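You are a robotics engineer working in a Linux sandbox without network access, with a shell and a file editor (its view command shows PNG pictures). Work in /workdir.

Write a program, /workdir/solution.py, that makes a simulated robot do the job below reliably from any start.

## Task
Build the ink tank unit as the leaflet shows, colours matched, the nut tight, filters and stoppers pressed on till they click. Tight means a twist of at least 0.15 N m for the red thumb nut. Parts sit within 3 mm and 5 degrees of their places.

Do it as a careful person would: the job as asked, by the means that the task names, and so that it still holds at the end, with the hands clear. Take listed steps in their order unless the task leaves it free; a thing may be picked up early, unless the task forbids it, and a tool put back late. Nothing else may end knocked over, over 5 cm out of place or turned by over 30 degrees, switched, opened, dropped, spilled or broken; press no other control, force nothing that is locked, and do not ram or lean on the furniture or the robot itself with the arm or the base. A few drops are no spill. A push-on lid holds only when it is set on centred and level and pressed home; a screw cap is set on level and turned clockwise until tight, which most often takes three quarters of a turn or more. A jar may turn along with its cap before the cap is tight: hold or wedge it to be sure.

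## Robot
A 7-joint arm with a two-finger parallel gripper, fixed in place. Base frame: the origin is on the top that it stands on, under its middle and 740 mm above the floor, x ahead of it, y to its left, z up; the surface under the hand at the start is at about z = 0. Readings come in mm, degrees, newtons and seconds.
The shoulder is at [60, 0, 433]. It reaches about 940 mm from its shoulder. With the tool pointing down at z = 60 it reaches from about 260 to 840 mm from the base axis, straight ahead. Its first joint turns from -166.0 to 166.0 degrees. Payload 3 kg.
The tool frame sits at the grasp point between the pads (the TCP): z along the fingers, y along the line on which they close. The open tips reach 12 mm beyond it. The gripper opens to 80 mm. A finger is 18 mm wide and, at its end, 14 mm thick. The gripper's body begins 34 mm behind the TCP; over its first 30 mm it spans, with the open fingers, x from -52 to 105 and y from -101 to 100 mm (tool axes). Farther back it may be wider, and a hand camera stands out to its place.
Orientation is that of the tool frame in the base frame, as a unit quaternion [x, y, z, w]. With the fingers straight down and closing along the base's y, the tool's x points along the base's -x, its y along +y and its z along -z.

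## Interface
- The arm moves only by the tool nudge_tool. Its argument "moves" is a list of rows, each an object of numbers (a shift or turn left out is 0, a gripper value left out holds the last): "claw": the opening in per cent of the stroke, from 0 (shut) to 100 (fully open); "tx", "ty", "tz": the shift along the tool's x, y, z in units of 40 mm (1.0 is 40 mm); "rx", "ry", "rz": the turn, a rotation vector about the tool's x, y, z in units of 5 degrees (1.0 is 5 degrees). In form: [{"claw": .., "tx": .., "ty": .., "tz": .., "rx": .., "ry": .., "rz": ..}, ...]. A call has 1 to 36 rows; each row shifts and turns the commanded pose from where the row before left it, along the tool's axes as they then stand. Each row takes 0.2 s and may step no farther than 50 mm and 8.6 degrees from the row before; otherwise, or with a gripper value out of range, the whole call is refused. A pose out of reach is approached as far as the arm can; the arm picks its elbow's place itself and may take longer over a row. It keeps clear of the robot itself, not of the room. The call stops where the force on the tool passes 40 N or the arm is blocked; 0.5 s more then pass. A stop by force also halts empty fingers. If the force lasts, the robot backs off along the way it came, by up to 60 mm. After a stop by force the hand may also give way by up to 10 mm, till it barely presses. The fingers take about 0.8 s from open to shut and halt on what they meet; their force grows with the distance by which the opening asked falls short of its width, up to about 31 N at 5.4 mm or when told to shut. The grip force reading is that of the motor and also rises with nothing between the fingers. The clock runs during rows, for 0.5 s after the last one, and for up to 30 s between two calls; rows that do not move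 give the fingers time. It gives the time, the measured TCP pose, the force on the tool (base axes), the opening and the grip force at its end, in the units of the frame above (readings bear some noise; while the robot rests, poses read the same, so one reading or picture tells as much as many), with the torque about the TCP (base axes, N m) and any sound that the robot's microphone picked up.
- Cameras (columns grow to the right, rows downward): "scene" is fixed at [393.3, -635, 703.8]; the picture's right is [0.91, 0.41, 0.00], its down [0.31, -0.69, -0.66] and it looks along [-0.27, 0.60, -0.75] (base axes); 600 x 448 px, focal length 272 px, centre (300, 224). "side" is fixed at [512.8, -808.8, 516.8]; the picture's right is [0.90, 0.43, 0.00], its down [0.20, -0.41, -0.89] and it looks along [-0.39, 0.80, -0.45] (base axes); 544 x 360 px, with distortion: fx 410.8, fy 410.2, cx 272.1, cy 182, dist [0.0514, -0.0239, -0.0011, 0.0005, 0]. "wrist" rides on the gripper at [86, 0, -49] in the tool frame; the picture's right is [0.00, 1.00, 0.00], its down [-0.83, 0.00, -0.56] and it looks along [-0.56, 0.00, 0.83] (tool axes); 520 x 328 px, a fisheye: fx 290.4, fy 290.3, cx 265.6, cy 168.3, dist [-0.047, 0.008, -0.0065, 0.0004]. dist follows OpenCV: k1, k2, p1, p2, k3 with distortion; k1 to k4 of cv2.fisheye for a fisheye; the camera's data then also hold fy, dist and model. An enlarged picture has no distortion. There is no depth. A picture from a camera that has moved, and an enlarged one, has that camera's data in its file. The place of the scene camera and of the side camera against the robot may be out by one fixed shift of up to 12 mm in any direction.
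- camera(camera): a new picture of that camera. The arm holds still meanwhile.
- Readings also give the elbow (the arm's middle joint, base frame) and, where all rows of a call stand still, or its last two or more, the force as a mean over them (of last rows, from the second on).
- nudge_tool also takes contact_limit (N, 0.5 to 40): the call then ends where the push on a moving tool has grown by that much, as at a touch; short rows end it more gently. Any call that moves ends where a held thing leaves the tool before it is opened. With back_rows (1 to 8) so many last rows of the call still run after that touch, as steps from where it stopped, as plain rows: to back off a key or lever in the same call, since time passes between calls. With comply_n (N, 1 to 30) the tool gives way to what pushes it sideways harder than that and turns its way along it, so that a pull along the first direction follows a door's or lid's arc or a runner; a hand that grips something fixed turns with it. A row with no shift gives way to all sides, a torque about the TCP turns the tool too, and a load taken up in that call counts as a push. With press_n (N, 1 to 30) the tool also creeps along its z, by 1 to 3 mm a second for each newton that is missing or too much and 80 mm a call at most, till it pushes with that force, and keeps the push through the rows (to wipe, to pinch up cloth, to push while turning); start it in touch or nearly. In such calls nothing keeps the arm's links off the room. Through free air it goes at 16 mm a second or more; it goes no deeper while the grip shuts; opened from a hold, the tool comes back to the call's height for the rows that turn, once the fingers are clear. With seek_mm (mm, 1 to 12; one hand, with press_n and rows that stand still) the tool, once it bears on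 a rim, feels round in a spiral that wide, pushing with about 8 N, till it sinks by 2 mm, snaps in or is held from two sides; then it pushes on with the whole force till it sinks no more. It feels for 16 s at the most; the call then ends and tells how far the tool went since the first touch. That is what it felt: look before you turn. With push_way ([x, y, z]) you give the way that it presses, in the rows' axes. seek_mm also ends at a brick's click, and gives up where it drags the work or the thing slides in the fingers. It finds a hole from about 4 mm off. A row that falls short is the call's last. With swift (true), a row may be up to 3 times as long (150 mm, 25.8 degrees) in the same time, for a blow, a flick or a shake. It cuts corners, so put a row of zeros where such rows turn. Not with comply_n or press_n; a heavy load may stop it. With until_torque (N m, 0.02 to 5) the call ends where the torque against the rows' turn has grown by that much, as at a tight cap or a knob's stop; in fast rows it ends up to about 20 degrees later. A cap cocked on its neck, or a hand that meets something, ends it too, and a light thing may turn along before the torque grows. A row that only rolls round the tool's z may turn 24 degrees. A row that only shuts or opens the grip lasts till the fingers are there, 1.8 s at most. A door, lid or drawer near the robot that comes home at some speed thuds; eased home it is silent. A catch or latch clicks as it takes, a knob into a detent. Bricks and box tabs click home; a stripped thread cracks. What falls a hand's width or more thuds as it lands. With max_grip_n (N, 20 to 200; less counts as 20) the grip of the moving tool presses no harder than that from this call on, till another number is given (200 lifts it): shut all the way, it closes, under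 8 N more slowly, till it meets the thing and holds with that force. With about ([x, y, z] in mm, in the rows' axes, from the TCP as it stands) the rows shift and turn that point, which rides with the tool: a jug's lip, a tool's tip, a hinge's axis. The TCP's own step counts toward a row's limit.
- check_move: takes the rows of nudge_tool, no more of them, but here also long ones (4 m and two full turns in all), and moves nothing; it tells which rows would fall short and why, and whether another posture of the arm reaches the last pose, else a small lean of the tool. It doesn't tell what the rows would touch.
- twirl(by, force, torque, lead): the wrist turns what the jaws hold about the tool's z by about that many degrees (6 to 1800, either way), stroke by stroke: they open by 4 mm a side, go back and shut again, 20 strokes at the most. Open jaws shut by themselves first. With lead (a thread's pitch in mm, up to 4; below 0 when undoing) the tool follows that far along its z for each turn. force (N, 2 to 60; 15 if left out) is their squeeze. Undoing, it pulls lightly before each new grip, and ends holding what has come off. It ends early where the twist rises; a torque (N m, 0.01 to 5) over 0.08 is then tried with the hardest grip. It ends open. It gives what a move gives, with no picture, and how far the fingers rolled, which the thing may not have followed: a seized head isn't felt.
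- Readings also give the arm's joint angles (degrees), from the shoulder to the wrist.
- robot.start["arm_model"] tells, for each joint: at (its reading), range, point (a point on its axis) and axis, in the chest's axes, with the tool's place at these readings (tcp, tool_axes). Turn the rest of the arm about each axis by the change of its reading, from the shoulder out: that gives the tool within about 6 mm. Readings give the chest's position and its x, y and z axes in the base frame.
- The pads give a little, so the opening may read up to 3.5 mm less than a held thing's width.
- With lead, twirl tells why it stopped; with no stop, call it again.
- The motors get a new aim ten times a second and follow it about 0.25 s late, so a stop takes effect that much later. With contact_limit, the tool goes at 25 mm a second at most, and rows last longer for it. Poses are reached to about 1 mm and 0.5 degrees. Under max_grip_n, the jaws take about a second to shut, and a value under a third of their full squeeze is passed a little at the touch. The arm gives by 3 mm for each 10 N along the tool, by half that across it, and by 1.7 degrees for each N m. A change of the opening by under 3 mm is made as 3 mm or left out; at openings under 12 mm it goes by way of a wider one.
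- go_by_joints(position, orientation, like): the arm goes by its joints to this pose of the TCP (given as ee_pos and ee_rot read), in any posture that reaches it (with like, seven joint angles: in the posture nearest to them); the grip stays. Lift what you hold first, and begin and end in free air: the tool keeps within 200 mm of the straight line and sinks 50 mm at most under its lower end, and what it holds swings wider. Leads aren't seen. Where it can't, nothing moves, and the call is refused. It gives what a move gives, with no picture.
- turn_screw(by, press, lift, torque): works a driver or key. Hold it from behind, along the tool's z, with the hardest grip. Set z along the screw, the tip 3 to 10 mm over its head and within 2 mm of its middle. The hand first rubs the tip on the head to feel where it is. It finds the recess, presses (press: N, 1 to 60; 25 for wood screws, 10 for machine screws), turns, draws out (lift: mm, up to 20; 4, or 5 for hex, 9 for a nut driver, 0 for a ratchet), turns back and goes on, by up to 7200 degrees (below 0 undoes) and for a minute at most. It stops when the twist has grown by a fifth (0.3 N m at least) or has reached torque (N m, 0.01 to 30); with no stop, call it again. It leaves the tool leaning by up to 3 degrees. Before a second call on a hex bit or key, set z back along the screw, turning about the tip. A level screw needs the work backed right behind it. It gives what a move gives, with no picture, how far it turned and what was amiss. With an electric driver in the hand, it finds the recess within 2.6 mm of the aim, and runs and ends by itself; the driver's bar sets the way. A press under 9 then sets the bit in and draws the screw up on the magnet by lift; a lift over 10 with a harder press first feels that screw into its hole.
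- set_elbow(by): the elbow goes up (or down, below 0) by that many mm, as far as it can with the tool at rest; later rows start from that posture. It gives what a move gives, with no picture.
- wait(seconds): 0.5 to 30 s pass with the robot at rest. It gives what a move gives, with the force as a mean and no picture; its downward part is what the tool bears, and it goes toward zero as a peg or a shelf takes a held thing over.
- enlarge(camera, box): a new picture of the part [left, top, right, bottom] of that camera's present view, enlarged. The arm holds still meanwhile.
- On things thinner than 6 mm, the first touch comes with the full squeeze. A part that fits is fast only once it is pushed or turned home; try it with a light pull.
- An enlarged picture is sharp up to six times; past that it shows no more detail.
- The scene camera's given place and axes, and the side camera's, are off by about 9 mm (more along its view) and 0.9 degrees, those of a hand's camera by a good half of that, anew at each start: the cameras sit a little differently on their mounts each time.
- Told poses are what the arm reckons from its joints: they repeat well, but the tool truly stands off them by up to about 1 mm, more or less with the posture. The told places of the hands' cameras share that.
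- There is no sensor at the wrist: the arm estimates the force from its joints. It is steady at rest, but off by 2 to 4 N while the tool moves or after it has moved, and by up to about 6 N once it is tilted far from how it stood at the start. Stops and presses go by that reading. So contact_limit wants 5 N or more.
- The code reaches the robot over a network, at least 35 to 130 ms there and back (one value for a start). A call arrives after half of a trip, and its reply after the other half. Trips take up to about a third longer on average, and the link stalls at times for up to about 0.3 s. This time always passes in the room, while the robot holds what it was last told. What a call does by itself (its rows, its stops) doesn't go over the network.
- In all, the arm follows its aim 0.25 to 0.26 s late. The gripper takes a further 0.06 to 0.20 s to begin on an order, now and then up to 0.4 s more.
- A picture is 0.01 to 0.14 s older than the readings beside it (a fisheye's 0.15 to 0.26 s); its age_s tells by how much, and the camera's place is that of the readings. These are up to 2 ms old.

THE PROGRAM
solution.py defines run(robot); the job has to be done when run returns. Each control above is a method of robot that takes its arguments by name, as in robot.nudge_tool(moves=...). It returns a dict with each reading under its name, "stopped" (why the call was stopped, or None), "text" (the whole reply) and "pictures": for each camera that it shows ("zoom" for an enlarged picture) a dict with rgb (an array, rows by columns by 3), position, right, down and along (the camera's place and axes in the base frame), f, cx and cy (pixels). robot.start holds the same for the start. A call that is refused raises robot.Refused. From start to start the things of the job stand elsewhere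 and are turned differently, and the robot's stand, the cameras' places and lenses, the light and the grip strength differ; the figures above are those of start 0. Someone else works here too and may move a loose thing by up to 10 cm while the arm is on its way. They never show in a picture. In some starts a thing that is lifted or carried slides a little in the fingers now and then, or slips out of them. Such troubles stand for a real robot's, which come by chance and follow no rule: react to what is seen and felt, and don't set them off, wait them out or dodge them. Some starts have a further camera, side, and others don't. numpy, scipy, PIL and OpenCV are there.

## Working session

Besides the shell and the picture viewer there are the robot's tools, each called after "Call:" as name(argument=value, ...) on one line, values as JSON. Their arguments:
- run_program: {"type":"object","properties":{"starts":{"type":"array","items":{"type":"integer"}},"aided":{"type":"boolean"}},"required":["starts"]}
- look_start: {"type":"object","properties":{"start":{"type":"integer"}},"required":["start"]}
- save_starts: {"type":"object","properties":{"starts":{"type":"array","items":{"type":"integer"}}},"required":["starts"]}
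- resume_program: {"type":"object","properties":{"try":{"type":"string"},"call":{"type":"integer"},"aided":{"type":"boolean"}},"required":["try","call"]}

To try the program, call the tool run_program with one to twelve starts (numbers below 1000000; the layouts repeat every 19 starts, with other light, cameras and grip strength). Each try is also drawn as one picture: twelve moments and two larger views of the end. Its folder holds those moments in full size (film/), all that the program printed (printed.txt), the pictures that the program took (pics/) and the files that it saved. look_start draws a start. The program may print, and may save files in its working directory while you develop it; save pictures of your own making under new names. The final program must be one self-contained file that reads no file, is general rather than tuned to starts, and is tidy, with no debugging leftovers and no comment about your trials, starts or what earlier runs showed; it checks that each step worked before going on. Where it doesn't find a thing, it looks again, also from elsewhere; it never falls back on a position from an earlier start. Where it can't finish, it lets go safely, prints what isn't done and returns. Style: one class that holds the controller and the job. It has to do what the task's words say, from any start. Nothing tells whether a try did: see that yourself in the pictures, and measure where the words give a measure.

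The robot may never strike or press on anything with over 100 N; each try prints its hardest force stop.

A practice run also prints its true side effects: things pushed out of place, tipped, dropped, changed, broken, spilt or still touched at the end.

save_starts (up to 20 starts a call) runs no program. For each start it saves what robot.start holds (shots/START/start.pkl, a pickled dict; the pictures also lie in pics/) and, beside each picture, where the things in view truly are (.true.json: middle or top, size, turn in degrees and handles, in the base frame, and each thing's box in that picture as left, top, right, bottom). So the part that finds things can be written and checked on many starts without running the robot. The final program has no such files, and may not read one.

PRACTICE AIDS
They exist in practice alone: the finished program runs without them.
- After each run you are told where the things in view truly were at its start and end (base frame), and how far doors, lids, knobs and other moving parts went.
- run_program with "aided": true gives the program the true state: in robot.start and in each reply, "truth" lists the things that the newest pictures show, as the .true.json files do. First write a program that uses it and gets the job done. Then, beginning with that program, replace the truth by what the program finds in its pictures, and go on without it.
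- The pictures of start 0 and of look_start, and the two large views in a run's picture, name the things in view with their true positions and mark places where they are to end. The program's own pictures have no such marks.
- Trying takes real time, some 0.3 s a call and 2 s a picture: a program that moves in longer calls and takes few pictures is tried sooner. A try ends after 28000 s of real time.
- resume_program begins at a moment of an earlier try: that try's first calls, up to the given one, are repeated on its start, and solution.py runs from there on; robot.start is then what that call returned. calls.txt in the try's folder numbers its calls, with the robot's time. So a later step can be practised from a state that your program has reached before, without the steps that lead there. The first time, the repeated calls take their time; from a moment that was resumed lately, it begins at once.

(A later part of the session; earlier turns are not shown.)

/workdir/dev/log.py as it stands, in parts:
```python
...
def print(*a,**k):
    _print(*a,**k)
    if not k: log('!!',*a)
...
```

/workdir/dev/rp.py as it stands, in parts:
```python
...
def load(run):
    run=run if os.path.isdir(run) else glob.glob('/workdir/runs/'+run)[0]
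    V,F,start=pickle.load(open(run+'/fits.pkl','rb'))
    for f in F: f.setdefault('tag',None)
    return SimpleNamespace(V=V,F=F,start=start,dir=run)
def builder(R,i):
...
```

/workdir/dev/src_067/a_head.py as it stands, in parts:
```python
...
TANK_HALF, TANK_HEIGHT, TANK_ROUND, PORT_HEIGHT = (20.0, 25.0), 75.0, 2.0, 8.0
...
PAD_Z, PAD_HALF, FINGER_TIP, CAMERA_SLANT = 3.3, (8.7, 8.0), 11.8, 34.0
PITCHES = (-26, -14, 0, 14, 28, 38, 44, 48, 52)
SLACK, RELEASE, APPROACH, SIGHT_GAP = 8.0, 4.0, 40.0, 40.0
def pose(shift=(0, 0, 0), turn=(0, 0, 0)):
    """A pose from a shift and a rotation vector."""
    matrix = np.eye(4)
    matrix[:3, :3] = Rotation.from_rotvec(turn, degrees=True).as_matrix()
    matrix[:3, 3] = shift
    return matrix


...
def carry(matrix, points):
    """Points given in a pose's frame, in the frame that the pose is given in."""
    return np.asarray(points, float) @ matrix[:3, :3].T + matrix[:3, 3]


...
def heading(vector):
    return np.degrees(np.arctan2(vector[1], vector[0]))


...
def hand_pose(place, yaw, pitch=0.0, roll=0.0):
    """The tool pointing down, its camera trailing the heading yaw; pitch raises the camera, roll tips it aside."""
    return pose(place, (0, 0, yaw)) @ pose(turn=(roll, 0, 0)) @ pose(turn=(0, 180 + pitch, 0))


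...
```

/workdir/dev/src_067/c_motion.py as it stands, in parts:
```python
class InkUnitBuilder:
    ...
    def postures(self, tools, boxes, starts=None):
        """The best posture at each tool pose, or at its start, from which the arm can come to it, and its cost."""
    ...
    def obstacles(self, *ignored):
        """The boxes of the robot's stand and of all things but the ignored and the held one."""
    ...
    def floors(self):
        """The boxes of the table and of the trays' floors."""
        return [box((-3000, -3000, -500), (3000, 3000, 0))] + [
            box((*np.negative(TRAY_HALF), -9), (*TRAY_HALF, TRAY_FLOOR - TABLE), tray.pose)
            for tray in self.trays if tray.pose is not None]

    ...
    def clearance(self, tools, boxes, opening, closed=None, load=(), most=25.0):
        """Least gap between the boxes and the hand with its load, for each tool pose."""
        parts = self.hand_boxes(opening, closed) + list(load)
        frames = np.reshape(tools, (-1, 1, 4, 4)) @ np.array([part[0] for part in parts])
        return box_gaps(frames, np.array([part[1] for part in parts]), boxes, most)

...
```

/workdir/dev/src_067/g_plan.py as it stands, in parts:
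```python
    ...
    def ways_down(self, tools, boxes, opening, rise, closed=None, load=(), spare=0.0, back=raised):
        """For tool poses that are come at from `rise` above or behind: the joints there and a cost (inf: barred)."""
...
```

```bash
cd /workdir && cat dev/s10.py | head -40; cat dev/drop.py; sed -n 1,36p src/b_shapes.py; grep -h -B1 -A14 "left the tool" runs/0[4-6]*/log.txt | grep -E "Trouble with the .* tank: .*left|sight[0-9]+ examine .* tank \['0" | cut -c1-170 | head -70
```

```text
import sys,time; sys.path.insert(0,'/workdir/dev')
from rp import *
def withtrays(R,i):
    b=builder(R,i)
    if b.trays[0].pose is None:
        j=[i for i,f in enumerate(R.F) if f['tag']=='survey'][0]; b0=builder(R,j); b0.find_trays([view(R,b0,k) for k in R.F[j]['views']])
        for t,u in zip(b.trays,b0.trays): t.pose,t.doubt=u.pose,u.doubt
    b.known_ground=cv2.convexHull(np.vstack([b.known_ground[:,0],corners(b.floors()[1:])[:,:2]]).astype(np.float32))
    return b
def plan(b,t):
    t0=time.time(); k=b.direct_take(t); s='direct'
    if k is None:
        try: k=b.roundabout_take(t)
        except RuntimeError as e: print(t.name,e); return
        for n,rests in enumerate(b.resting_poses(t)):
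            L=b.laying(t,k.grip,k.width,*rests)
            if L: break
        g=L.tool@k.grip; s='set %d cost %.1f goal %s axis %s tool z %.0f'%(n,L.cost,b.middle(t,g),g[:3,2].round(2).tolist(),np.degrees(np.arccos(-L.tool[2,2])))
    else: s+=' set cost %.1f'%b.setting(t,k.grip,k.width).cost
    print(t.name,b.middle(t),'cost %.1f pitch %.0f'%(k.cost,np.degrees(np.arccos(-k.tool[2,2]))),s,'%.1fs'%(time.time()-t0))
if __name__=='__main__':
  for run,ids in (('024_start0',(231,236,255,260,290)),('024_start2',(234,239,262)),('024_start3',(200,224,249,253,263)),('024_start5',(161,224,227,230))):
    R=load(run)
    for i in ids:
        b=withtrays(R,i); print(run,i,end=' '); plan(b,b.things[R.F[i]['name']])


# ---- practice only: lets parts fall on the way, to exercise the recovery
DROP={'left':None,'n':{}, 'bad':{}}
def after_pick(b,r,t,take):
    g=DROP.setdefault('rng',np.random.default_rng(int(b.robot.start['pictures']['wrist']['rgb'].sum())))
    n=DROP['n'].get(t.name,0)
    DROP['left']=g.exponential(170) if g.random()<((0.9 if t.kind in('bar','nut') else 0.7) if n==0 else 0.1) else None
wrap('pick',after_pick)
_hop=InkUnitBuilder.hop
def hop(b,joints,halvings=3):
    if b.held and b.held.kind in ENTRY and DROP['left'] is not None:
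        d=np.linalg.norm(b.forward(joints[None])[0][0][:3,3]-b.tool[:3,3])
        if d>DROP['left']:
            f=DROP['left']/d; DROP['left']=None
            _hop(b,b.joints+f*(joints-b.joints))
            DROP['n'][b.held.name]=DROP['n'].get(b.held.name,0)+1
            log('!! DROP',b.held.name,b.middle(b.held,b.tool@b.held.grip),'in holder',carry(np.linalg.inv(b.holder.pose),b.tool[:3,3]))
            b.nudge([{'claw':min(100,(b.gap+9)/0.8)},{},{}]); b.nudge([{'claw':0}])
            raise RuntimeError('the held thing left the tool')
        DROP['left']-=d
    return _hop(b,joints,halvings)
InkUnitBuilder.hop=hop
_work=InkUnitBuilder.work_on
def work_on(b,t):
    try: return _work(b,t)
    except Exception as e:
        if not isinstance(e,RuntimeError): log(traceback.format_exc())
        DROP['bad'][t.name]=DROP['bad'].get(t.name,0)+(3 if "don't find" in str(e) else 0 if 'left the tool' in str(e) else 1)
        if DROP['bad'][t.name]>=6 and not b.held:
            for x in b.things.values():
                if x is t or t.kind=='tank' and x.kind in PORT_Y and x.colour==t.colour or t.kind=='bar' and x.kind=='nut':
                    x.seated=True; print('SKIP',x.name)
        raise
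InkUnitBuilder.work_on=work_on
def print(*a,**k):
    if not str(a[0]).startswith('Trouble'): _print(*a,**k)
    if not k: log('!!',*a)


def hidden(eye, points, boxes):
    """Which points lie in or behind one of the boxes, seen from the eye."""
    if len(points) > 500:
        return np.concatenate([hidden(eye, part, boxes) for part in np.array_split(points, 2)])
    frames, halves = np.array([b[0] for b in boxes]), np.array([b[1] for b in boxes])
    start = np.einsum("bji,bj->bi", frames[:, :3, :3], eye - frames[:, :3, 3])[:, None]
    rays = (points - eye) @ frames[:, :3, :3] + 1e-9
    low, high = (-halves[:, None] - start) / rays, (halves[:, None] - start) / rays
    enter, leave = np.minimum(low, high).max(axis=2), np.maximum(low, high).min(axis=2)
    return np.any((0 < enter) & (enter < np.minimum(leave, 1)), axis=0)


def pierced(eye, points, planes, depth):
    """Which rays from the eye through the points enter a convex solid before `depth` times their length."""
    rates = (points - eye) @ planes[:, :3].T + 1e-9
    cuts = -(planes[:, :3] @ eye + planes[:, 3] + 0.1) / rates
    return np.where(rates < 0, cuts, 0).max(axis=1) < np.where(rates > 0, cuts, depth).min(axis=1).clip(max=depth)


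def ring(radius, height, y=0.0):
    angles = np.radians(np.arange(0, 360, 15))
    return np.column_stack([radius * np.cos(angles), y + radius * np.sin(angles), np.full(24, height)])


@lru_cache(maxsize=None)
def skin_of(kind):
    """Points all over a turned part."""
    return np.vstack([ring(radius, height) for radius, foot, top, _, _ in TURNED[kind]
                      for height in np.linspace(foot, top, 9)])


def on_axis(heights):
    return [(0, 0, height) for height in heights]

!! Trouble with the yellow tank: the held thing left the tool.
  sight77 examine yellow tank ['0.34/-0.9', '0.34/-0.9', '0.34/-0.9'] [210.7 290.   25.6] axis [-1.  0. -0.] err [  7.7 -16.9  -0.5] 3.2s
  sight81 examine yellow tank ['0.85/8.1', '0.85/8.1', '0.82/7.6'] [198.5 303.3  25.6] axis [ 0.  1. -0.] err [-0.4  0.3 -0.4] 2.9s
!! Trouble with the yellow tank: the held thing left the tool.
  sight112 examine yellow tank ['0.05/-5.6', '0.04/-5.8', '0.04/-6.1'] [237.4 200.   28. ] axis [-1.  -0.2 -0. ] err [ -8.6 -79.6  -3. ] 3.0s
  sight116 examine yellow tank ['0.97/9.2', '0.97/9.2', '0.97/9.2'] [243.  275.4  29.8] axis [-0.3  1.  -0. ] err [-0.1  0.2 -1.2] 2.6s
!! Trouble with the yellow tank: stopped in row 4: the held thing left the tool.
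!! Trouble with the yellow tank: the held thing left the tool.
  sight111 examine yellow tank ['0.79/8.8', '0.78/8.7', '0.78/8.7'] [231.3 395.9  42.6] axis [-0.  0.  1.] err [-0.7 -1.1 -1.4] 3.7s
!! Trouble with the yellow tank: stopped in row 5: the held thing left the tool.
  sight121 examine yellow tank ['0.87/10.8', '0.87/10.7', '0.87/10.6'] [196.4 239.8  43.2] axis [-0. -0.  1.] err [ 0.4 -0.2 -0.8] 4.1s
!! Trouble with the cyan tank: the held thing left the tool.
  sight60 examine cyan tank ['0.80/8.1', '0.80/8.1', '0.79/7.9'] [353.1 263.5  53.3] axis [ 0.8 -0.6  0. ]  3.8s
!! Trouble with the black tank: the held thing left the tool.
  sight110 examine black tank ['0.90/7.7', '0.90/7.7', '0.69/5.0'] [436.6 151.1  29.3] axis [0.7 0.7 0.2]  3.8s
!! Trouble with the black tank: the held thing left the tool.
  sight131 examine black tank ['0.19/-4.0', '0.04/-7.8'] [479.1 186.8  41.8] axis [-0. -0.  1.]  3.3s
  sight135 examine black tank ['0.85/8.7', '0.85/8.7', '0.85/8.7'] [520.7  36.5  19.6] axis [-0.7 -0.7 -0. ]  4.0s
!! Trouble with the cyan tank: the held thing left the tool.
  sight55 examine cyan tank ['0.83/8.5', '0.83/8.4', '0.83/7.4'] [322.8 379.2  43.9] axis [ 0.2 -0.   1. ]  4.0s
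!! Trouble with the black tank: stopped in row 4: the held thing left the tool.
  sight132 examine black tank ['0.76/7.7', '0.76/7.6', '0.76/7.6'] [390.7 380.2  36.1] axis [-0. -0.  1.]  4.1s
!! Trouble with the cyan tank: the held thing left the tool.
  sight66 examine cyan tank ['0.00/-4.3', '0.00/-4.3', '0.00/-4.3'] [373.3  64.3  28.2] axis [-0.5 -0.9  0. ]  2.4s
  sight70 examine cyan tank ['0.71/5.0', '0.64/4.3', '0.64/4.3'] [340.9 176.3  26.2] axis [ 0.7 -0.7 -0.1]  3.0s
!! Trouble with the magenta tank: the held thing left the tool.
  sight101 examine magenta tank ['0.28/-2.0', '0.26/-2.3', '0.24/-2.7'] [424.5 154.8  17.4] axis [-0.2  1.  -0. ]  3.1s
  sight105 examine magenta tank ['0.83/8.6', '0.83/8.6', '0.83/8.6'] [434.5 118.1  18.8] axis [ 0.3 -1.   0. ]  3.5s
!! Trouble with the cyan tank: the held thing left the tool.
  sight57 examine cyan tank ['0.82/9.2', '0.82/9.1', '0.82/9.1'] [377.4 238.7  42.5] axis [-0.  0.  1.]  3.6s
!! Trouble with the magenta tank: the held thing left the tool.
  sight95 examine magenta tank ['0.09/-5.1', '0.09/-5.2', '0.09/-5.2'] [381.9 -34.3  30.3] axis [ 0.1 -1.  -0. ]  3.0s
  sight99 examine magenta tank ['0.63/3.9', '0.62/3.7', '0.56/2.8'] [363.4 -64.2  24.7] axis [-0.7 -0.7  0.1]  3.4s
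!! Trouble with the black tank: the held thing left the tool.
  sight142 examine black tank ['0.79/8.4', '0.78/8.3', '0.78/8.3'] [411.1 100.   36. ] axis [-0.  0.  1.]  3.8s
!! Trouble with the black tank: the held thing left the tool.
  sight149 examine black tank ['0.20/-3.3', '0.20/-3.3', '0.18/-3.5'] [440.2 114.   26.3] axis [-0.8  0.6  0. ]  3.0s
  sight153 examine black tank ['0.24/-2.5', '0.23/-2.7', '0.27/-2.8'] [305.4  99.2  65.4] axis [-0.3 -1.   0. ]  2.9s
  sight154 examine black tank ['0.75/6.6', '0.73/6.1', '0.77/5.9'] [372.2 158.5  23.6] axis [ 0.9 -0.3  0. ]  3.5s
!! Trouble with the cyan tank: the held thing left the tool.
  sight57 examine cyan tank ['0.85/9.7', '0.85/9.7', '0.85/9.6'] [196.3 209.2  42.6] axis [0. 0. 1.]  3.7s
!! Trouble with the magenta tank: the held thing left the tool.
  sight104 examine magenta tank ['0.80/9.0', '0.79/8.7', '0.79/8.7'] [488.4 392.8  36.4] axis [-0.  0.  1.]  3.4s
!! Trouble with the yellow tank: the held thing left the tool.
  sight135 examine yellow tank ['0.86/7.9', '0.85/7.6', '0.85/7.6'] [427.2 278.7  18.7] axis [-0.5  0.9 -0. ]  2.7s
!! Trouble with the black tank: the held thing left the tool.
  sight158 examine black tank ['0.83/9.8', '0.84/9.7', '0.84/9.7'] [395.9 363.3  36.4] axis [-0.  0.  1.]  3.5s
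!! Trouble with the magenta tank: the held thing left the tool.
  sight110 examine magenta tank ['0.10/-4.9', '0.09/-5.0', '0.09/-5.1'] [424.3 251.4  26.8] axis [ 0.5  0.9 -0. ]  3.2s
  sight114 examine magenta tank ['0.86/8.4', '0.86/8.3', '0.86/8.3'] [440.8 329.2  19.4] axis [ 0.6  0.8 -0. ]  3.1s
!! Trouble with the magenta tank: the held thing left the tool.
  sight131 examine magenta tank ['0.91/9.7', '0.91/9.7', '0.91/9.7'] [ 391.7 -147.8   25.7] axis [ 0.2 -1.   0. ]  3.0s
!! Trouble with the yellow tank: the held thing left the tool.
  sight157 examine yellow tank ['0.81/8.9', '0.81/8.9', '0.81/8.8'] [229.8 437.9  42.4] axis [-0. -0.  1.]  3.7s
!! Trouble with the black tank: the held thing left the tool.
  sight187 examine black tank ['0.41/0.2', '0.39/-0.2', '0.36/-0.7'] [275.2 160.6  64.4] axis [ 0. -1.  0.]  3.0s
  sight188 examine black tank ['0.27/-2.7', '0.24/-3.4', '0.23/-3.8'] [275.1 158.7  62.3] axis [ 0. -1.  0.]  4.7s
  sight189 examine black tank ['0.32/-1.2', '0.30/-2.5', '0.16/-4.2'] [285.   96.4  24. ] axis [-1. -0.  0.]  3.0s
  sight190 examine black tank ['0.20/-4.4', '0.18/-4.8'] [339.3 264.7  41.3] axis [-0.  0.  1.]  2.8s
  sight194 examine black tank ['0.33/-1.0', '0.33/-1.1', '0.33/-1.1'] [272.2 155.7  90. ] axis [ 0.1 -1.  -0.1]  2.9s
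!! Trouble with the cyan tank: the held thing left the tool.
  sight67 examine cyan tank ['0.82/9.2', '0.82/9.2', '0.81/9.0'] [225.2 412.   42.6] axis [-0. -0.  1.]  3.7s
!! Trouble with the yellow tank: the held thing left the tool.
  sight149 examine yellow tank ['0.72/6.6', '0.70/6.1', '0.70/6.1'] [368.7  -3.2  35. ] axis [-0.8  0.6  0.1]  3.7s
!! Trouble with the cyan tank: the held thing left the tool.
  sight56 examine cyan tank ['0.37/-0.5', '0.37/-0.5', '0.37/-0.5'] [247.3 281.7  25.3] axis [-0.4  0.9 -0. ]  3.1s
  sight57 examine cyan tank ['0.39/-0.1', '0.39/-0.1', '0.39/-0.3'] [247.3 281.7  25.1] axis [-0.4  0.9  0. ]  3.9s
  sight61 examine cyan tank ['0.86/7.6', '0.85/7.4', '0.85/7.4'] [231.3 288.9  24.6] axis [-0.9 -0.4  0. ]  2.6s
!! Trouble with the magenta tank: the held thing left the tool.
  sight93 examine magenta tank ['0.05/-5.3', '0.05/-5.5', '0.06/-5.5'] [304.8 386.3  19.3] axis [-1.   0.2 -0. ]  3.2s
```

```bash
cd /workdir && cat > dev/k1.py <<'E'
import sys,time; sys.path.insert(0,'/workdir/dev')
from rp import *
R=load('067_start158'); b=builder(R,127); t=b.things['black tank']
print(t.pose.round(2).tolist(), t.doubt)
boxes=b.obstacles(t)
# free-form search of hand poses with the pads over the tank
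fr=t.pose; res=[]
for axis in (0,1):
    n=fr[:3,axis]
    if abs(n[2])>0.4: continue
    w=2*TANK_HALF[axis]
    for skew in range(-44,45,11):
      for roll in (0,-10,10,-20,20,-30,30):
        span=w/np.cos(np.radians(skew))/np.cos(np.radians(roll))+17.4*np.tan(np.radians(abs(skew)))+10*np.tan(np.radians(abs(roll)))
        if span>76: continue
        tools=[];meta=[]
        for side,pitch,along,up in product((90,-90),PITCHES+(60,70),range(10,71,10),(0,10,20,27)):
            h=hand_pose((0,0,0),heading(n)+side+skew,pitch,roll); h[:3,3]=carry(fr,(0,0,along))+(0,0,up)-PAD_Z*h[:3,2]; tools.append(h); meta.append((side,pitch,along,up))
        tools=np.array(tools)
        g=b.clearance(tools,boxes+b.floors(),span+4,w)
        free=np.flatnonzero(g>0)
        c=b.postures(tools[free],boxes)[1] if len(free) else np.array([])
        j,c2=b.ways_down(tools,boxes,span+4,APPROACH,closed=w); j,c3=b.ways_down(tools,boxes,span+4,APPROACH,closed=w,back=backed)
        print(skew,roll,'span %.0f'%span,'best gap %.0f'%g.max(),meta[g.argmax()],'free',len(free),'reach',int((c<np.inf).sum()),'down',int((c2<np.inf).sum()),int((c3<np.inf).sum()))
E
time python3 dev/k1.py
```

```text
[[0.98, 0.0, -0.18, 177.07], [-0.18, 0.0, -0.98, -5.81], [-0.0, 1.0, 0.0, 25.3], [0.0, 0.0, 0.0, 1.0]] 0.5
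-44 0 span 72 best gap -22 (90, 52, 30, 27) free 0 reach 0 down 0 0
-44 -10 span 75 best gap -22 (-90, -14, 10, 27) free 0 reach 0 down 0 0
-44 10 span 75 best gap -11 (90, 28, 20, 27) free 0 reach 0 down 0 0
-33 0 span 59 best gap -26 (-90, -26, 20, 27) free 0 reach 0 down 0 0
-33 -10 span 61 best gap -25 (-90, -26, 20, 20) free 0 reach 0 down 0 0
-33 10 span 61 best gap -15 (90, 28, 10, 27) free 0 reach 0 down 0 0
-33 -20 span 66 best gap -24 (-90, -26, 20, 10) free 0 reach 0 down 0 0
-33 20 span 66 best gap -14 (90, 28, 10, 27) free 0 reach 0 down 0 0
-33 -30 span 72 best gap -22 (-90, -14, 70, 20) free 0 reach 0 down 0 0
-33 30 span 72 best gap -16 (90, 28, 30, 0) free 0 reach 0 down 0 0
-22 0 span 50 best gap -32 (90, 28, 10, 27) free 0 reach 0 down 0 0
-22 -10 span 53 best gap -30 (-90, -26, 10, 20) free 0 reach 0 down 0 0
-22 10 span 53 best gap -25 (90, 38, 10, 27) free 0 reach 0 down 0 0
-22 -20 span 57 best gap -26 (-90, -26, 10, 27) free 0 reach 0 down 0 0
-22 20 span 57 best gap -23 (90, 28, 10, 20) free 0 reach 0 down 0 0
-22 -30 span 63 best gap -23 (-90, 14, 70, 27) free 0 reach 0 down 0 0
-22 30 span 63 best gap -20 (90, 28, 10, 27) free 0 reach 0 down 0 0
-11 0 span 44 best gap -35 (90, 38, 10, 27) free 0 reach 0 down 0 0
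-11 -10 span 47 best gap -33 (-90, 28, 70, 20) free 0 reach 0 down 0 0
-11 10 span 47 best gap -32 (90, 44, 10, 27) free 0 reach 0 down 0 0
-11 -20 span 50 best gap -30 (-90, 28, 70, 27) free 0 reach 0 down 0 0
-11 20 span 50 best gap -30 (90, -26, 70, 27) free 0 reach 0 down 0 0
-11 -30 span 56 best gap -22 (-90, 14, 70, 27) free 0 reach 0 down 0 0
-11 30 span 56 best gap -22 (90, -14, 70, 27) free 0 reach 0 down 0 0
0 0 span 40 best gap -29 (-90, 70, 70, 0) free 0 reach 0 down 0 0
0 -10 span 42 best gap -31 (-90, 28, 60, 20) free 0 reach 0 down 0 0
0 10 span 42 best gap -30 (-90, 70, 70, 0) free 0 reach 0 down 0 0
0 -20 span 46 best gap -27 (-90, 14, 70, 20) free 0 reach 0 down 0 0
0 20 span 46 best gap -27 (90, -26, 60, 27) free 0 reach 0 down 0 0
0 -30 span 52 best gap -21 (-90, 14, 70, 27) free 0 reach 0 down 0 0
0 30 span 52 best gap -21 (90, -14, 70, 27) free 0 reach 0 down 0 0
11 0 span 44 best gap -17 (-90, 70, 70, 0) free 0 reach 0 down 0 0
11 -10 span 47 best gap -28 (-90, 28, 50, 27) free 0 reach 0 down 0 0
11 10 span 47 best gap -19 (-90, 70, 70, 0) free 0 reach 0 down 0 0
11 -20 span 50 best gap -24 (-90, 38, 40, 27) free 0 reach 0 down 0 0
11 20 span 50 best gap -20 (-90, 70, 70, 10) free 0 reach 0 down 0 0
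11 -30 span 56 best gap -19 (-90, 38, 30, 27) free 0 reach 0 down 0 0
11 30 span 56 best gap -19 (90, -26, 40, 20) free 0 reach 0 down 0 0
22 0 span 50 best gap -17 (-90, 70, 70, 0) free 0 reach 0 down 0 0
22 -10 span 53 best gap -24 (-90, 28, 30, 27) free 0 reach 0 down 0 0
22 10 span 53 best gap -18 (-90, 70, 70, 10) free 0 reach 0 down 0 0
22 -20 span 57 best gap -20 (-90, 38, 30, 27) free 0 reach 0 down 0 0
22 20 span 57 best gap -15 (-90, 70, 70, 10) free 0 reach 0 down 0 0
22 -30 span 63 best gap -18 (-90, 28, 40, 20) free 0 reach 0 down 0 0
22 30 span 63 best gap -18 (90, -26, 40, 20) free 0 reach 0 down 0 0
33 0 span 59 best gap -17 (-90, 70, 60, 0) free 0 reach 0 down 0 0
33 -10 span 61 best gap -20 (-90, 70, 70, 0) free 0 reach 0 down 0 0
33 10 span 61 best gap -14 (-90, 70, 70, 10) free 0 reach 0 down 0 0
33 -20 span 66 best gap -18 (-90, 38, 20, 27) free 0 reach 0 down 0 0
33 20 span 66 best gap -11 (-90, 70, 70, 10) free 0 reach 0 down 0 0
33 -30 span 72 best gap -20 (-90, 38, 20, 27) free 0 reach 0 down 0 0
33 30 span 72 best gap -17 (-90, 60, 70, 10) free 0 reach 0 down 0 0
44 0 span 72 best gap -11 (-90, 70, 70, 10) free 0 reach 0 down 0 0
44 -10 span 75 best gap -19 (-90, 60, 70, 0) free 0 reach 0 down 0 0
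44 10 span 75 best gap -11 (-90, 60, 70, 0) free 0 reach 0 down 0 0
real	0m29.087s
user	0m25.334s
sys	0m3.796s
```

```bash
cd /workdir && ./mk.sh && cp solution.py dev/solution_068.py && wc -l solution.py && awk 'length>120' solution.py; grep -n -i -E "truth|pickle|open\(|import |print\(|debug|TODO|trial|start [0-9]|^class " solution.py; python3 -m pyflakes solution.py 2>&1 | head; python3 - <<'E'
import re,ast
s=open('/workdir/solution.py').read()
t=ast.parse(s)
names=[n.name for n in ast.walk(t) if isinstance(n,ast.FunctionDef)]+[x.id for n in t.body if isinstance(n,ast.Assign) for x in ast.walk(n.targets[0]) if isinstance(x,ast.Name)]
print('unused:',[n for n in names if len(re.findall(r'\b%s\b'%n,s))<2])
E
sed -n 36,260p src/b_shapes.py
```

```text
2045 solution.py
5:from contextlib import suppress
6:from functools import lru_cache
7:from itertools import chain, compress, islice, product
8:from types import SimpleNamespace
10:import cv2
11:import numpy as np
12:from scipy.spatial import ConvexHull
13:from scipy.spatial.transform import Rotation
468:class InkUnitBuilder:
2037:                print(f"Trouble with the {thing.name}: {trouble}.")
2041:        print(f"Not done: {', '.join(missing)}." if missing else "The ink tank unit is built.")
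python3.13: No module named pyflakes
unused: ['run', '__init__']


def solid(tone, points):
    """A convex piece of a thing that shows in a tone."""
    points = np.array(list(points), float)
    return SimpleNamespace(tone=tone, points=points, planes=np.unique(ConvexHull(points).equations.round(5), axis=0))


def patch(tone, points, facing):
    """A flat piece that shows from one side."""
    return SimpleNamespace(tone=tone, points=np.array(list(points), float), planes=None, facing=unit(facing))


def lathed(tone, radius, foot, top, lower=0.0, upper=0.0, y=0.0):
    return solid(tone, np.vstack([ring(radius - lower, foot, y), ring(radius, foot + lower, y),
                                  ring(radius, top - upper, y), ring(radius - upper, top, y)]))


def rounded(tone, half, height, radius):
    """A block with rounded edges."""
    signs = np.array(list(product((-1, 1), repeat=3)))
    core = signs * (np.array((*half, height / 2)) - radius) + (0, 0, height / 2)
    return solid(tone, (core[:, None] + signs[:, None] * radius * unit(signs[1:] > 0)).reshape(-1, 3))


def woodwork(kind):
    """A tray's wooden blocks, by two corners each, and its wooden cylinders, as x, y, radius and top."""
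    (x, y), rests = TRAY_HALF, BAR_RESTS * (kind == "tray")
    blocks = [((side * x, -y, 0), (side * (x - TRAY_RIM), y, RIM_TOP)) for side in (-1, 1)]
    blocks += [((-x, side * y, 0), (x, side * (y - TRAY_RIM), RIM_TOP)) for side in (-1, 1)]
    blocks += [((*np.subtract(rest, REST_HALF), 0), (*np.add(rest, REST_HALF), WOOD_TOP)) for rest in rests]
    return blocks, [(x, y, radius, top) for x in RACK_X * (kind == "rack") for radius, top, y in RACK_ROWS]


@lru_cache(maxsize=None)
def pieces(kind, colour):
    """What a thing looks like."""
    up, down, front = (0, 0, 1), (0, 0, -1), (0, -1, 0)
    if kind == "nut":
        return [lathed(colour, *TURNED[kind][0]), patch("dark", ring(3, 15), up), patch("dark", ring(3, 0), down)]
    if kind in TURNED:
        tones = ("white", colour, "white") if kind == "filter" else (colour, colour)
        return [lathed(tone, *part) for tone, part in zip(tones, TURNED[kind])]
    if kind == "bar":
        x, y, z = BAR_HALF
        if colour == "flanks":
            return [patch("white", product((0.5 - x, x - 0.5), [side * y], (0.1 - z, z - 0.1)), (0, side, 0))
                    for side in (-1, 1)]
        return [patch("white", product((0.5 - x, x - 0.5), (0.1 - y, y - 0.1), [z]), up),
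                patch("dark", ring(BAR_HOLE, z), up)]
    if kind == "fingers":
        x, back, tip, inner = 8.65, -4.5, 10.7, SIGHT_GAP / 2
        return [part for side in (-1, 1) for part in (
            patch("black", product([x], (side * inner, side * (inner + 9.33)), (back, tip)), (1, 0, 0)),
            patch("white", product([x], (side * (inner + 9.33), side * (inner + 14.2)), (back, tip)), (1, 0, 0)),
            patch("black", product((-x, x), (side * inner, side * (inner + 8.2)), [back]), (0, 0, -1)))]
    if colour == "wood":
        blocks, cylinders = woodwork(kind)
        tops = [product((low[0], high[0]), (low[1], high[1]), [high[2]]) for low, high in blocks]
        tops += [ring(radius, top, y) + (x, 0, 0) for x, y, radius, top in cylinders]
        return [patch("lit wood", points, up) for points in tops]
    if kind == "leaflet":
        edges = ((0, 2), (LEAFLET_RUN, LEAFLET_TOP))
        return [patch("white", [(side * LEAFLET_WIDTH / 2, *edge) for side in (-1, 1) for edge in edges],
                      (0, -LEAFLET_TOP, LEAFLET_RUN))]
    if kind == "tank":
        top, face = TANK_HEIGHT + PORT_HEIGHT, [(0.5 - half, half - 0.5) for half in TANK_HALF]
        return [rounded(colour, TANK_HALF, TANK_HEIGHT, TANK_ROUND),
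                patch("edge", product(*face, [TANK_HEIGHT - 0.5]), up), patch("edge", product(*face, [0.5]), down),
                lathed("edge", 7.5, TANK_HEIGHT, top, 0, 0.5, PORT_Y["stopper"]),
                lathed("edge", 3.0, TANK_HEIGHT, top, 0, 0.7, PORT_Y["filter"]),
                patch("dark", ring(4.9, top, PORT_Y["stopper"]), up),
                patch("white", product((-13, 13), [-TANK_HALF[1] - 0.1], (33, 68)), front)]
    x, y = np.add(BAY_HALF, BAY_WALL)
    found = [rounded("black", (115, 45), 9.2, 1.5),
             lathed("dark", 5, 8, POST_TOP), lathed("dark", 3, POST_TOP, STUD_TOP, 0, 1)]
    for side in (-1, 1):
        ends = side * (BAY_X["yellow"] - x), side * (BAY_X["black"] + x)
        found += [solid(None, product(ends, (-y, y), (8, BAY_RIM))),
                  patch("white", product(ends, (-y, y), [BAY_RIM]), up)]
    for tone, middle in BAY_X.items():
        mouth = product((middle - BAY_HALF[0], middle + BAY_HALF[0]), (-BAY_HALF[1], BAY_HALF[1]), [BAY_RIM])
        found.append(patch("dark", mouth, up))
        found.append(patch(tone, product((middle - 17, middle + 17), [-y - 0.2], (16, 29)), front))
        if tone in HUES:
            found.append(patch(tone, product((middle - 17, middle + 17), (-41, -30.7), [9.8]), up))
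    return found


def toppled(thing, frame):
    """Whether a thing is the bar and lies on its flank."""
    return thing.kind == "bar" and bool(abs(frame[2, 1]) > 0.7)


def guise(thing, frame):
    """What a thing shows by: its colour, but a stopper on its tank only by edges and a toppled bar by its flanks."""
    if thing.kind == "stopper" and thing.begun:
        return "edge"
    return "flanks" if toppled(thing, frame) else thing.colour


def chroma(logs):
    """The colour of pixels, given by the logarithms of red, green and blue, as complex numbers."""
    return logs @ np.array([0.707 + 0.408j, -0.707 + 0.408j, -0.816j], np.complex64)


def toned(logs, tone):
    """How strongly pixels show a tone."""
    if tone in HUES:
        along = chroma(logs) * np.exp(-1j * np.radians(HUES[tone])).astype(np.complex64)
        return 0.5 * (np.maximum(along.real - 2 * np.abs(along.imag), 0) + (tone == "lit wood") * toned(logs, "white"))
    return logs @ np.full(3, 1 / 3 if tone == "white" else -1 / 3, np.float32)


def eye_of(picture):
    """A picture's camera as a pose: x to the right, y down, z along the view."""
    eye = pose(picture["position"])
    eye[:3, :3] = Rotation.from_matrix(np.array([picture[key] for key in ("right", "down", "along")]).T).as_matrix()
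    return eye


def project(view, points):
    """Pixels and depths of points."""
    local = (points - view.eye[:3, 3]) @ view.eye[:3, :3]
    return view.centre + view.f * local[..., :2] / np.maximum(local[..., 2:], 1), local[..., 2]


def on_plane(view, pixels, height):
    """The points at a height that pixels show."""
    rays = (pixels - view.centre) @ view.eye[:3, :2].T + view.f * view.eye[:3, 2]
    return view.eye[:3, 3] + rays * (height - view.eye[2, 3]) / np.minimum(rays[..., 2:], -1)


def in_picture(view, pixels, margin=4):
    return np.all((pixels >= margin) & (pixels < np.array(view.logs.shape[1::-1]) - margin), axis=-1)


def outline(view, thing, frame, spacing):
    """Points on the contours that a thing shows at a pose: places, pixels, outward normals and tones."""
    eye, parts = carry(np.linalg.inv(frame), view.eye[:3, 3]), pieces(thing.kind, guise(thing, frame))
    places, normals, tones = [np.zeros((0, 3))], [np.zeros((0, 2))], []
    for part in parts:
        if part.tone is None or part.planes is None and unit(eye - part.points.mean(axis=0)) @ part.facing < 0.17:
            continue
        pixels, depths = project(view, carry(frame, part.points))
        if depths.min() < 2:
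            continue
        loop = cv2.convexHull(pixels.astype(np.float32), returnPoints=False)[:, 0]
        sides = part.points[np.roll(loop, -1)] - part.points[loop]
        lengths = np.linalg.norm(pixels[np.roll(loop, -1)] - pixels[loop], axis=1) * depths.mean() / view.f + 1e-9
        count = int(np.clip(lengths.sum() / spacing, 10, 150))
        along = (np.arange(count) + 0.5) / count * lengths.sum()
        side = np.searchsorted(np.cumsum(lengths), along)
        share = 1 - (np.cumsum(lengths)[side] - along) / lengths[side]
        points = part.points[loop[side]] + sides[side] * share[:, None]
        keep = np.ones(count, bool)
        for other in parts:
            if other is not part and other.planes is not None:
                keep &= ~pierced(eye, points, other.planes, 9.0 if other.tone == part.tone in COLOURS else 1.0)
        places.append(carry(frame, points[keep]))
        normals.append(unit(pixels[np.roll(loop, -1)] - pixels[loop])[side[keep], ::-1] * (1, -1))
        tones += [part.tone] * keep.sum()
    places = np.vstack(places)
    return SimpleNamespace(places=places, pixels=project(view, places)[0], normals=np.vstack(normals),
                           tones=np.array(tones, str))


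def contrasts(view, contour, shifts, width):
    """How well the tones inside and outside a contour agree with the picture, for each shift of it (-1 to 1)."""
    total, weight = np.zeros(len(shifts), np.float32), 1e-6
    for tone in set(contour.tones):
        key = tone, int(round(2 * np.log2(width)))
        if key not in view.blurred:
            image = toned(view.logs, tone)
            if tone in ("black", "white"):
                image = image - 1.5 * np.maximum(np.abs(chroma(view.logs)) - 0.2, 0)
            image = cv2.GaussianBlur(image, (0, 0), width / 2.5)
            view.blurred[key] = np.pad(image, 1, constant_values=np.nan)
        image, some = view.blurred[key], contour.tones == tone
        sides = []
        for way in (-width, width):
            grid = (shifts[:, None] + contour.pixels[some] + way * contour.normals[some] + 1.5).astype(np.int32)
            sides.append(image[grid[..., 1].clip(0, image.shape[0] - 1), grid[..., 0].clip(0, image.shape[1] - 1)])
        step = np.nan_to_num(sides[0] - sides[1])
        step = np.abs(step) if tone == "edge" else step
        total += np.mean(step / (np.abs(step) + 0.1), axis=1) * np.sqrt(some.sum())
        weight += np.sqrt(some.sum())
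    return total / weight


def edges(view, contour, reach):
    """For each contour point, how far out along its normal the best edge of its tone lies, and how strong it is."""
    steps = np.arange(-np.ceil(reach) - 3, np.ceil(reach) + 3.1, 0.5)
    grid = contour.pixels[:, None] + steps[:, None] * contour.normals[:, None]
    sideways = contour.normals[:, None, ::-1] * (1.5, -1.5)
    logs = sum(cv2.remap(view.logs, (grid + way * sideways).astype(np.float32), None, cv2.INTER_LINEAR,
                         borderMode=cv2.BORDER_REPLICATE) for way in (-1, 0, 1)) / 3
    slopes, steps = np.zeros((len(grid), len(steps) - 4)), steps[2:-2]
    for tone in set(contour.tones):
        some = contour.tones == tone
        profile = toned(logs[some], tone)
        slope = profile[:, :-4] - profile[:, 4:]
        slopes[some] = slope if tone in HUES else np.maximum(slope, -slope if tone == "edge" else -0.4 * slope)
    peaks = np.where((slopes > 0.02) & (slopes >= np.roll(slopes, 1, 1)) & (slopes > np.roll(slopes, -1, 1)), slopes, 0)
    neutral = np.isin(contour.tones, ("black", "white"))
    peaks[neutral] *= np.abs(chroma(logs[neutral, :-4])) < 0.45
    each = np.arange(len(grid))
    best = np.argmax(np.sqrt(peaks) * np.exp(-0.5 * (steps / reach) ** 2) * (np.abs(steps) <= reach), axis=1)
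    changes = np.exp(logs[:, :-4]) - np.exp(logs[:, 4:])
    weights = np.maximum(np.sum(changes * changes[each, best][:, None], axis=2), 1e-6) ** 3
    weights *= np.abs(steps - steps[best, None]) <= 2.5
    return weights @ steps / weights.sum(axis=1), np.minimum(peaks[each, best] / 0.06, 1)


def best_of(fits):
    return max(fits, key=lambda fit: fit.evidence)
```

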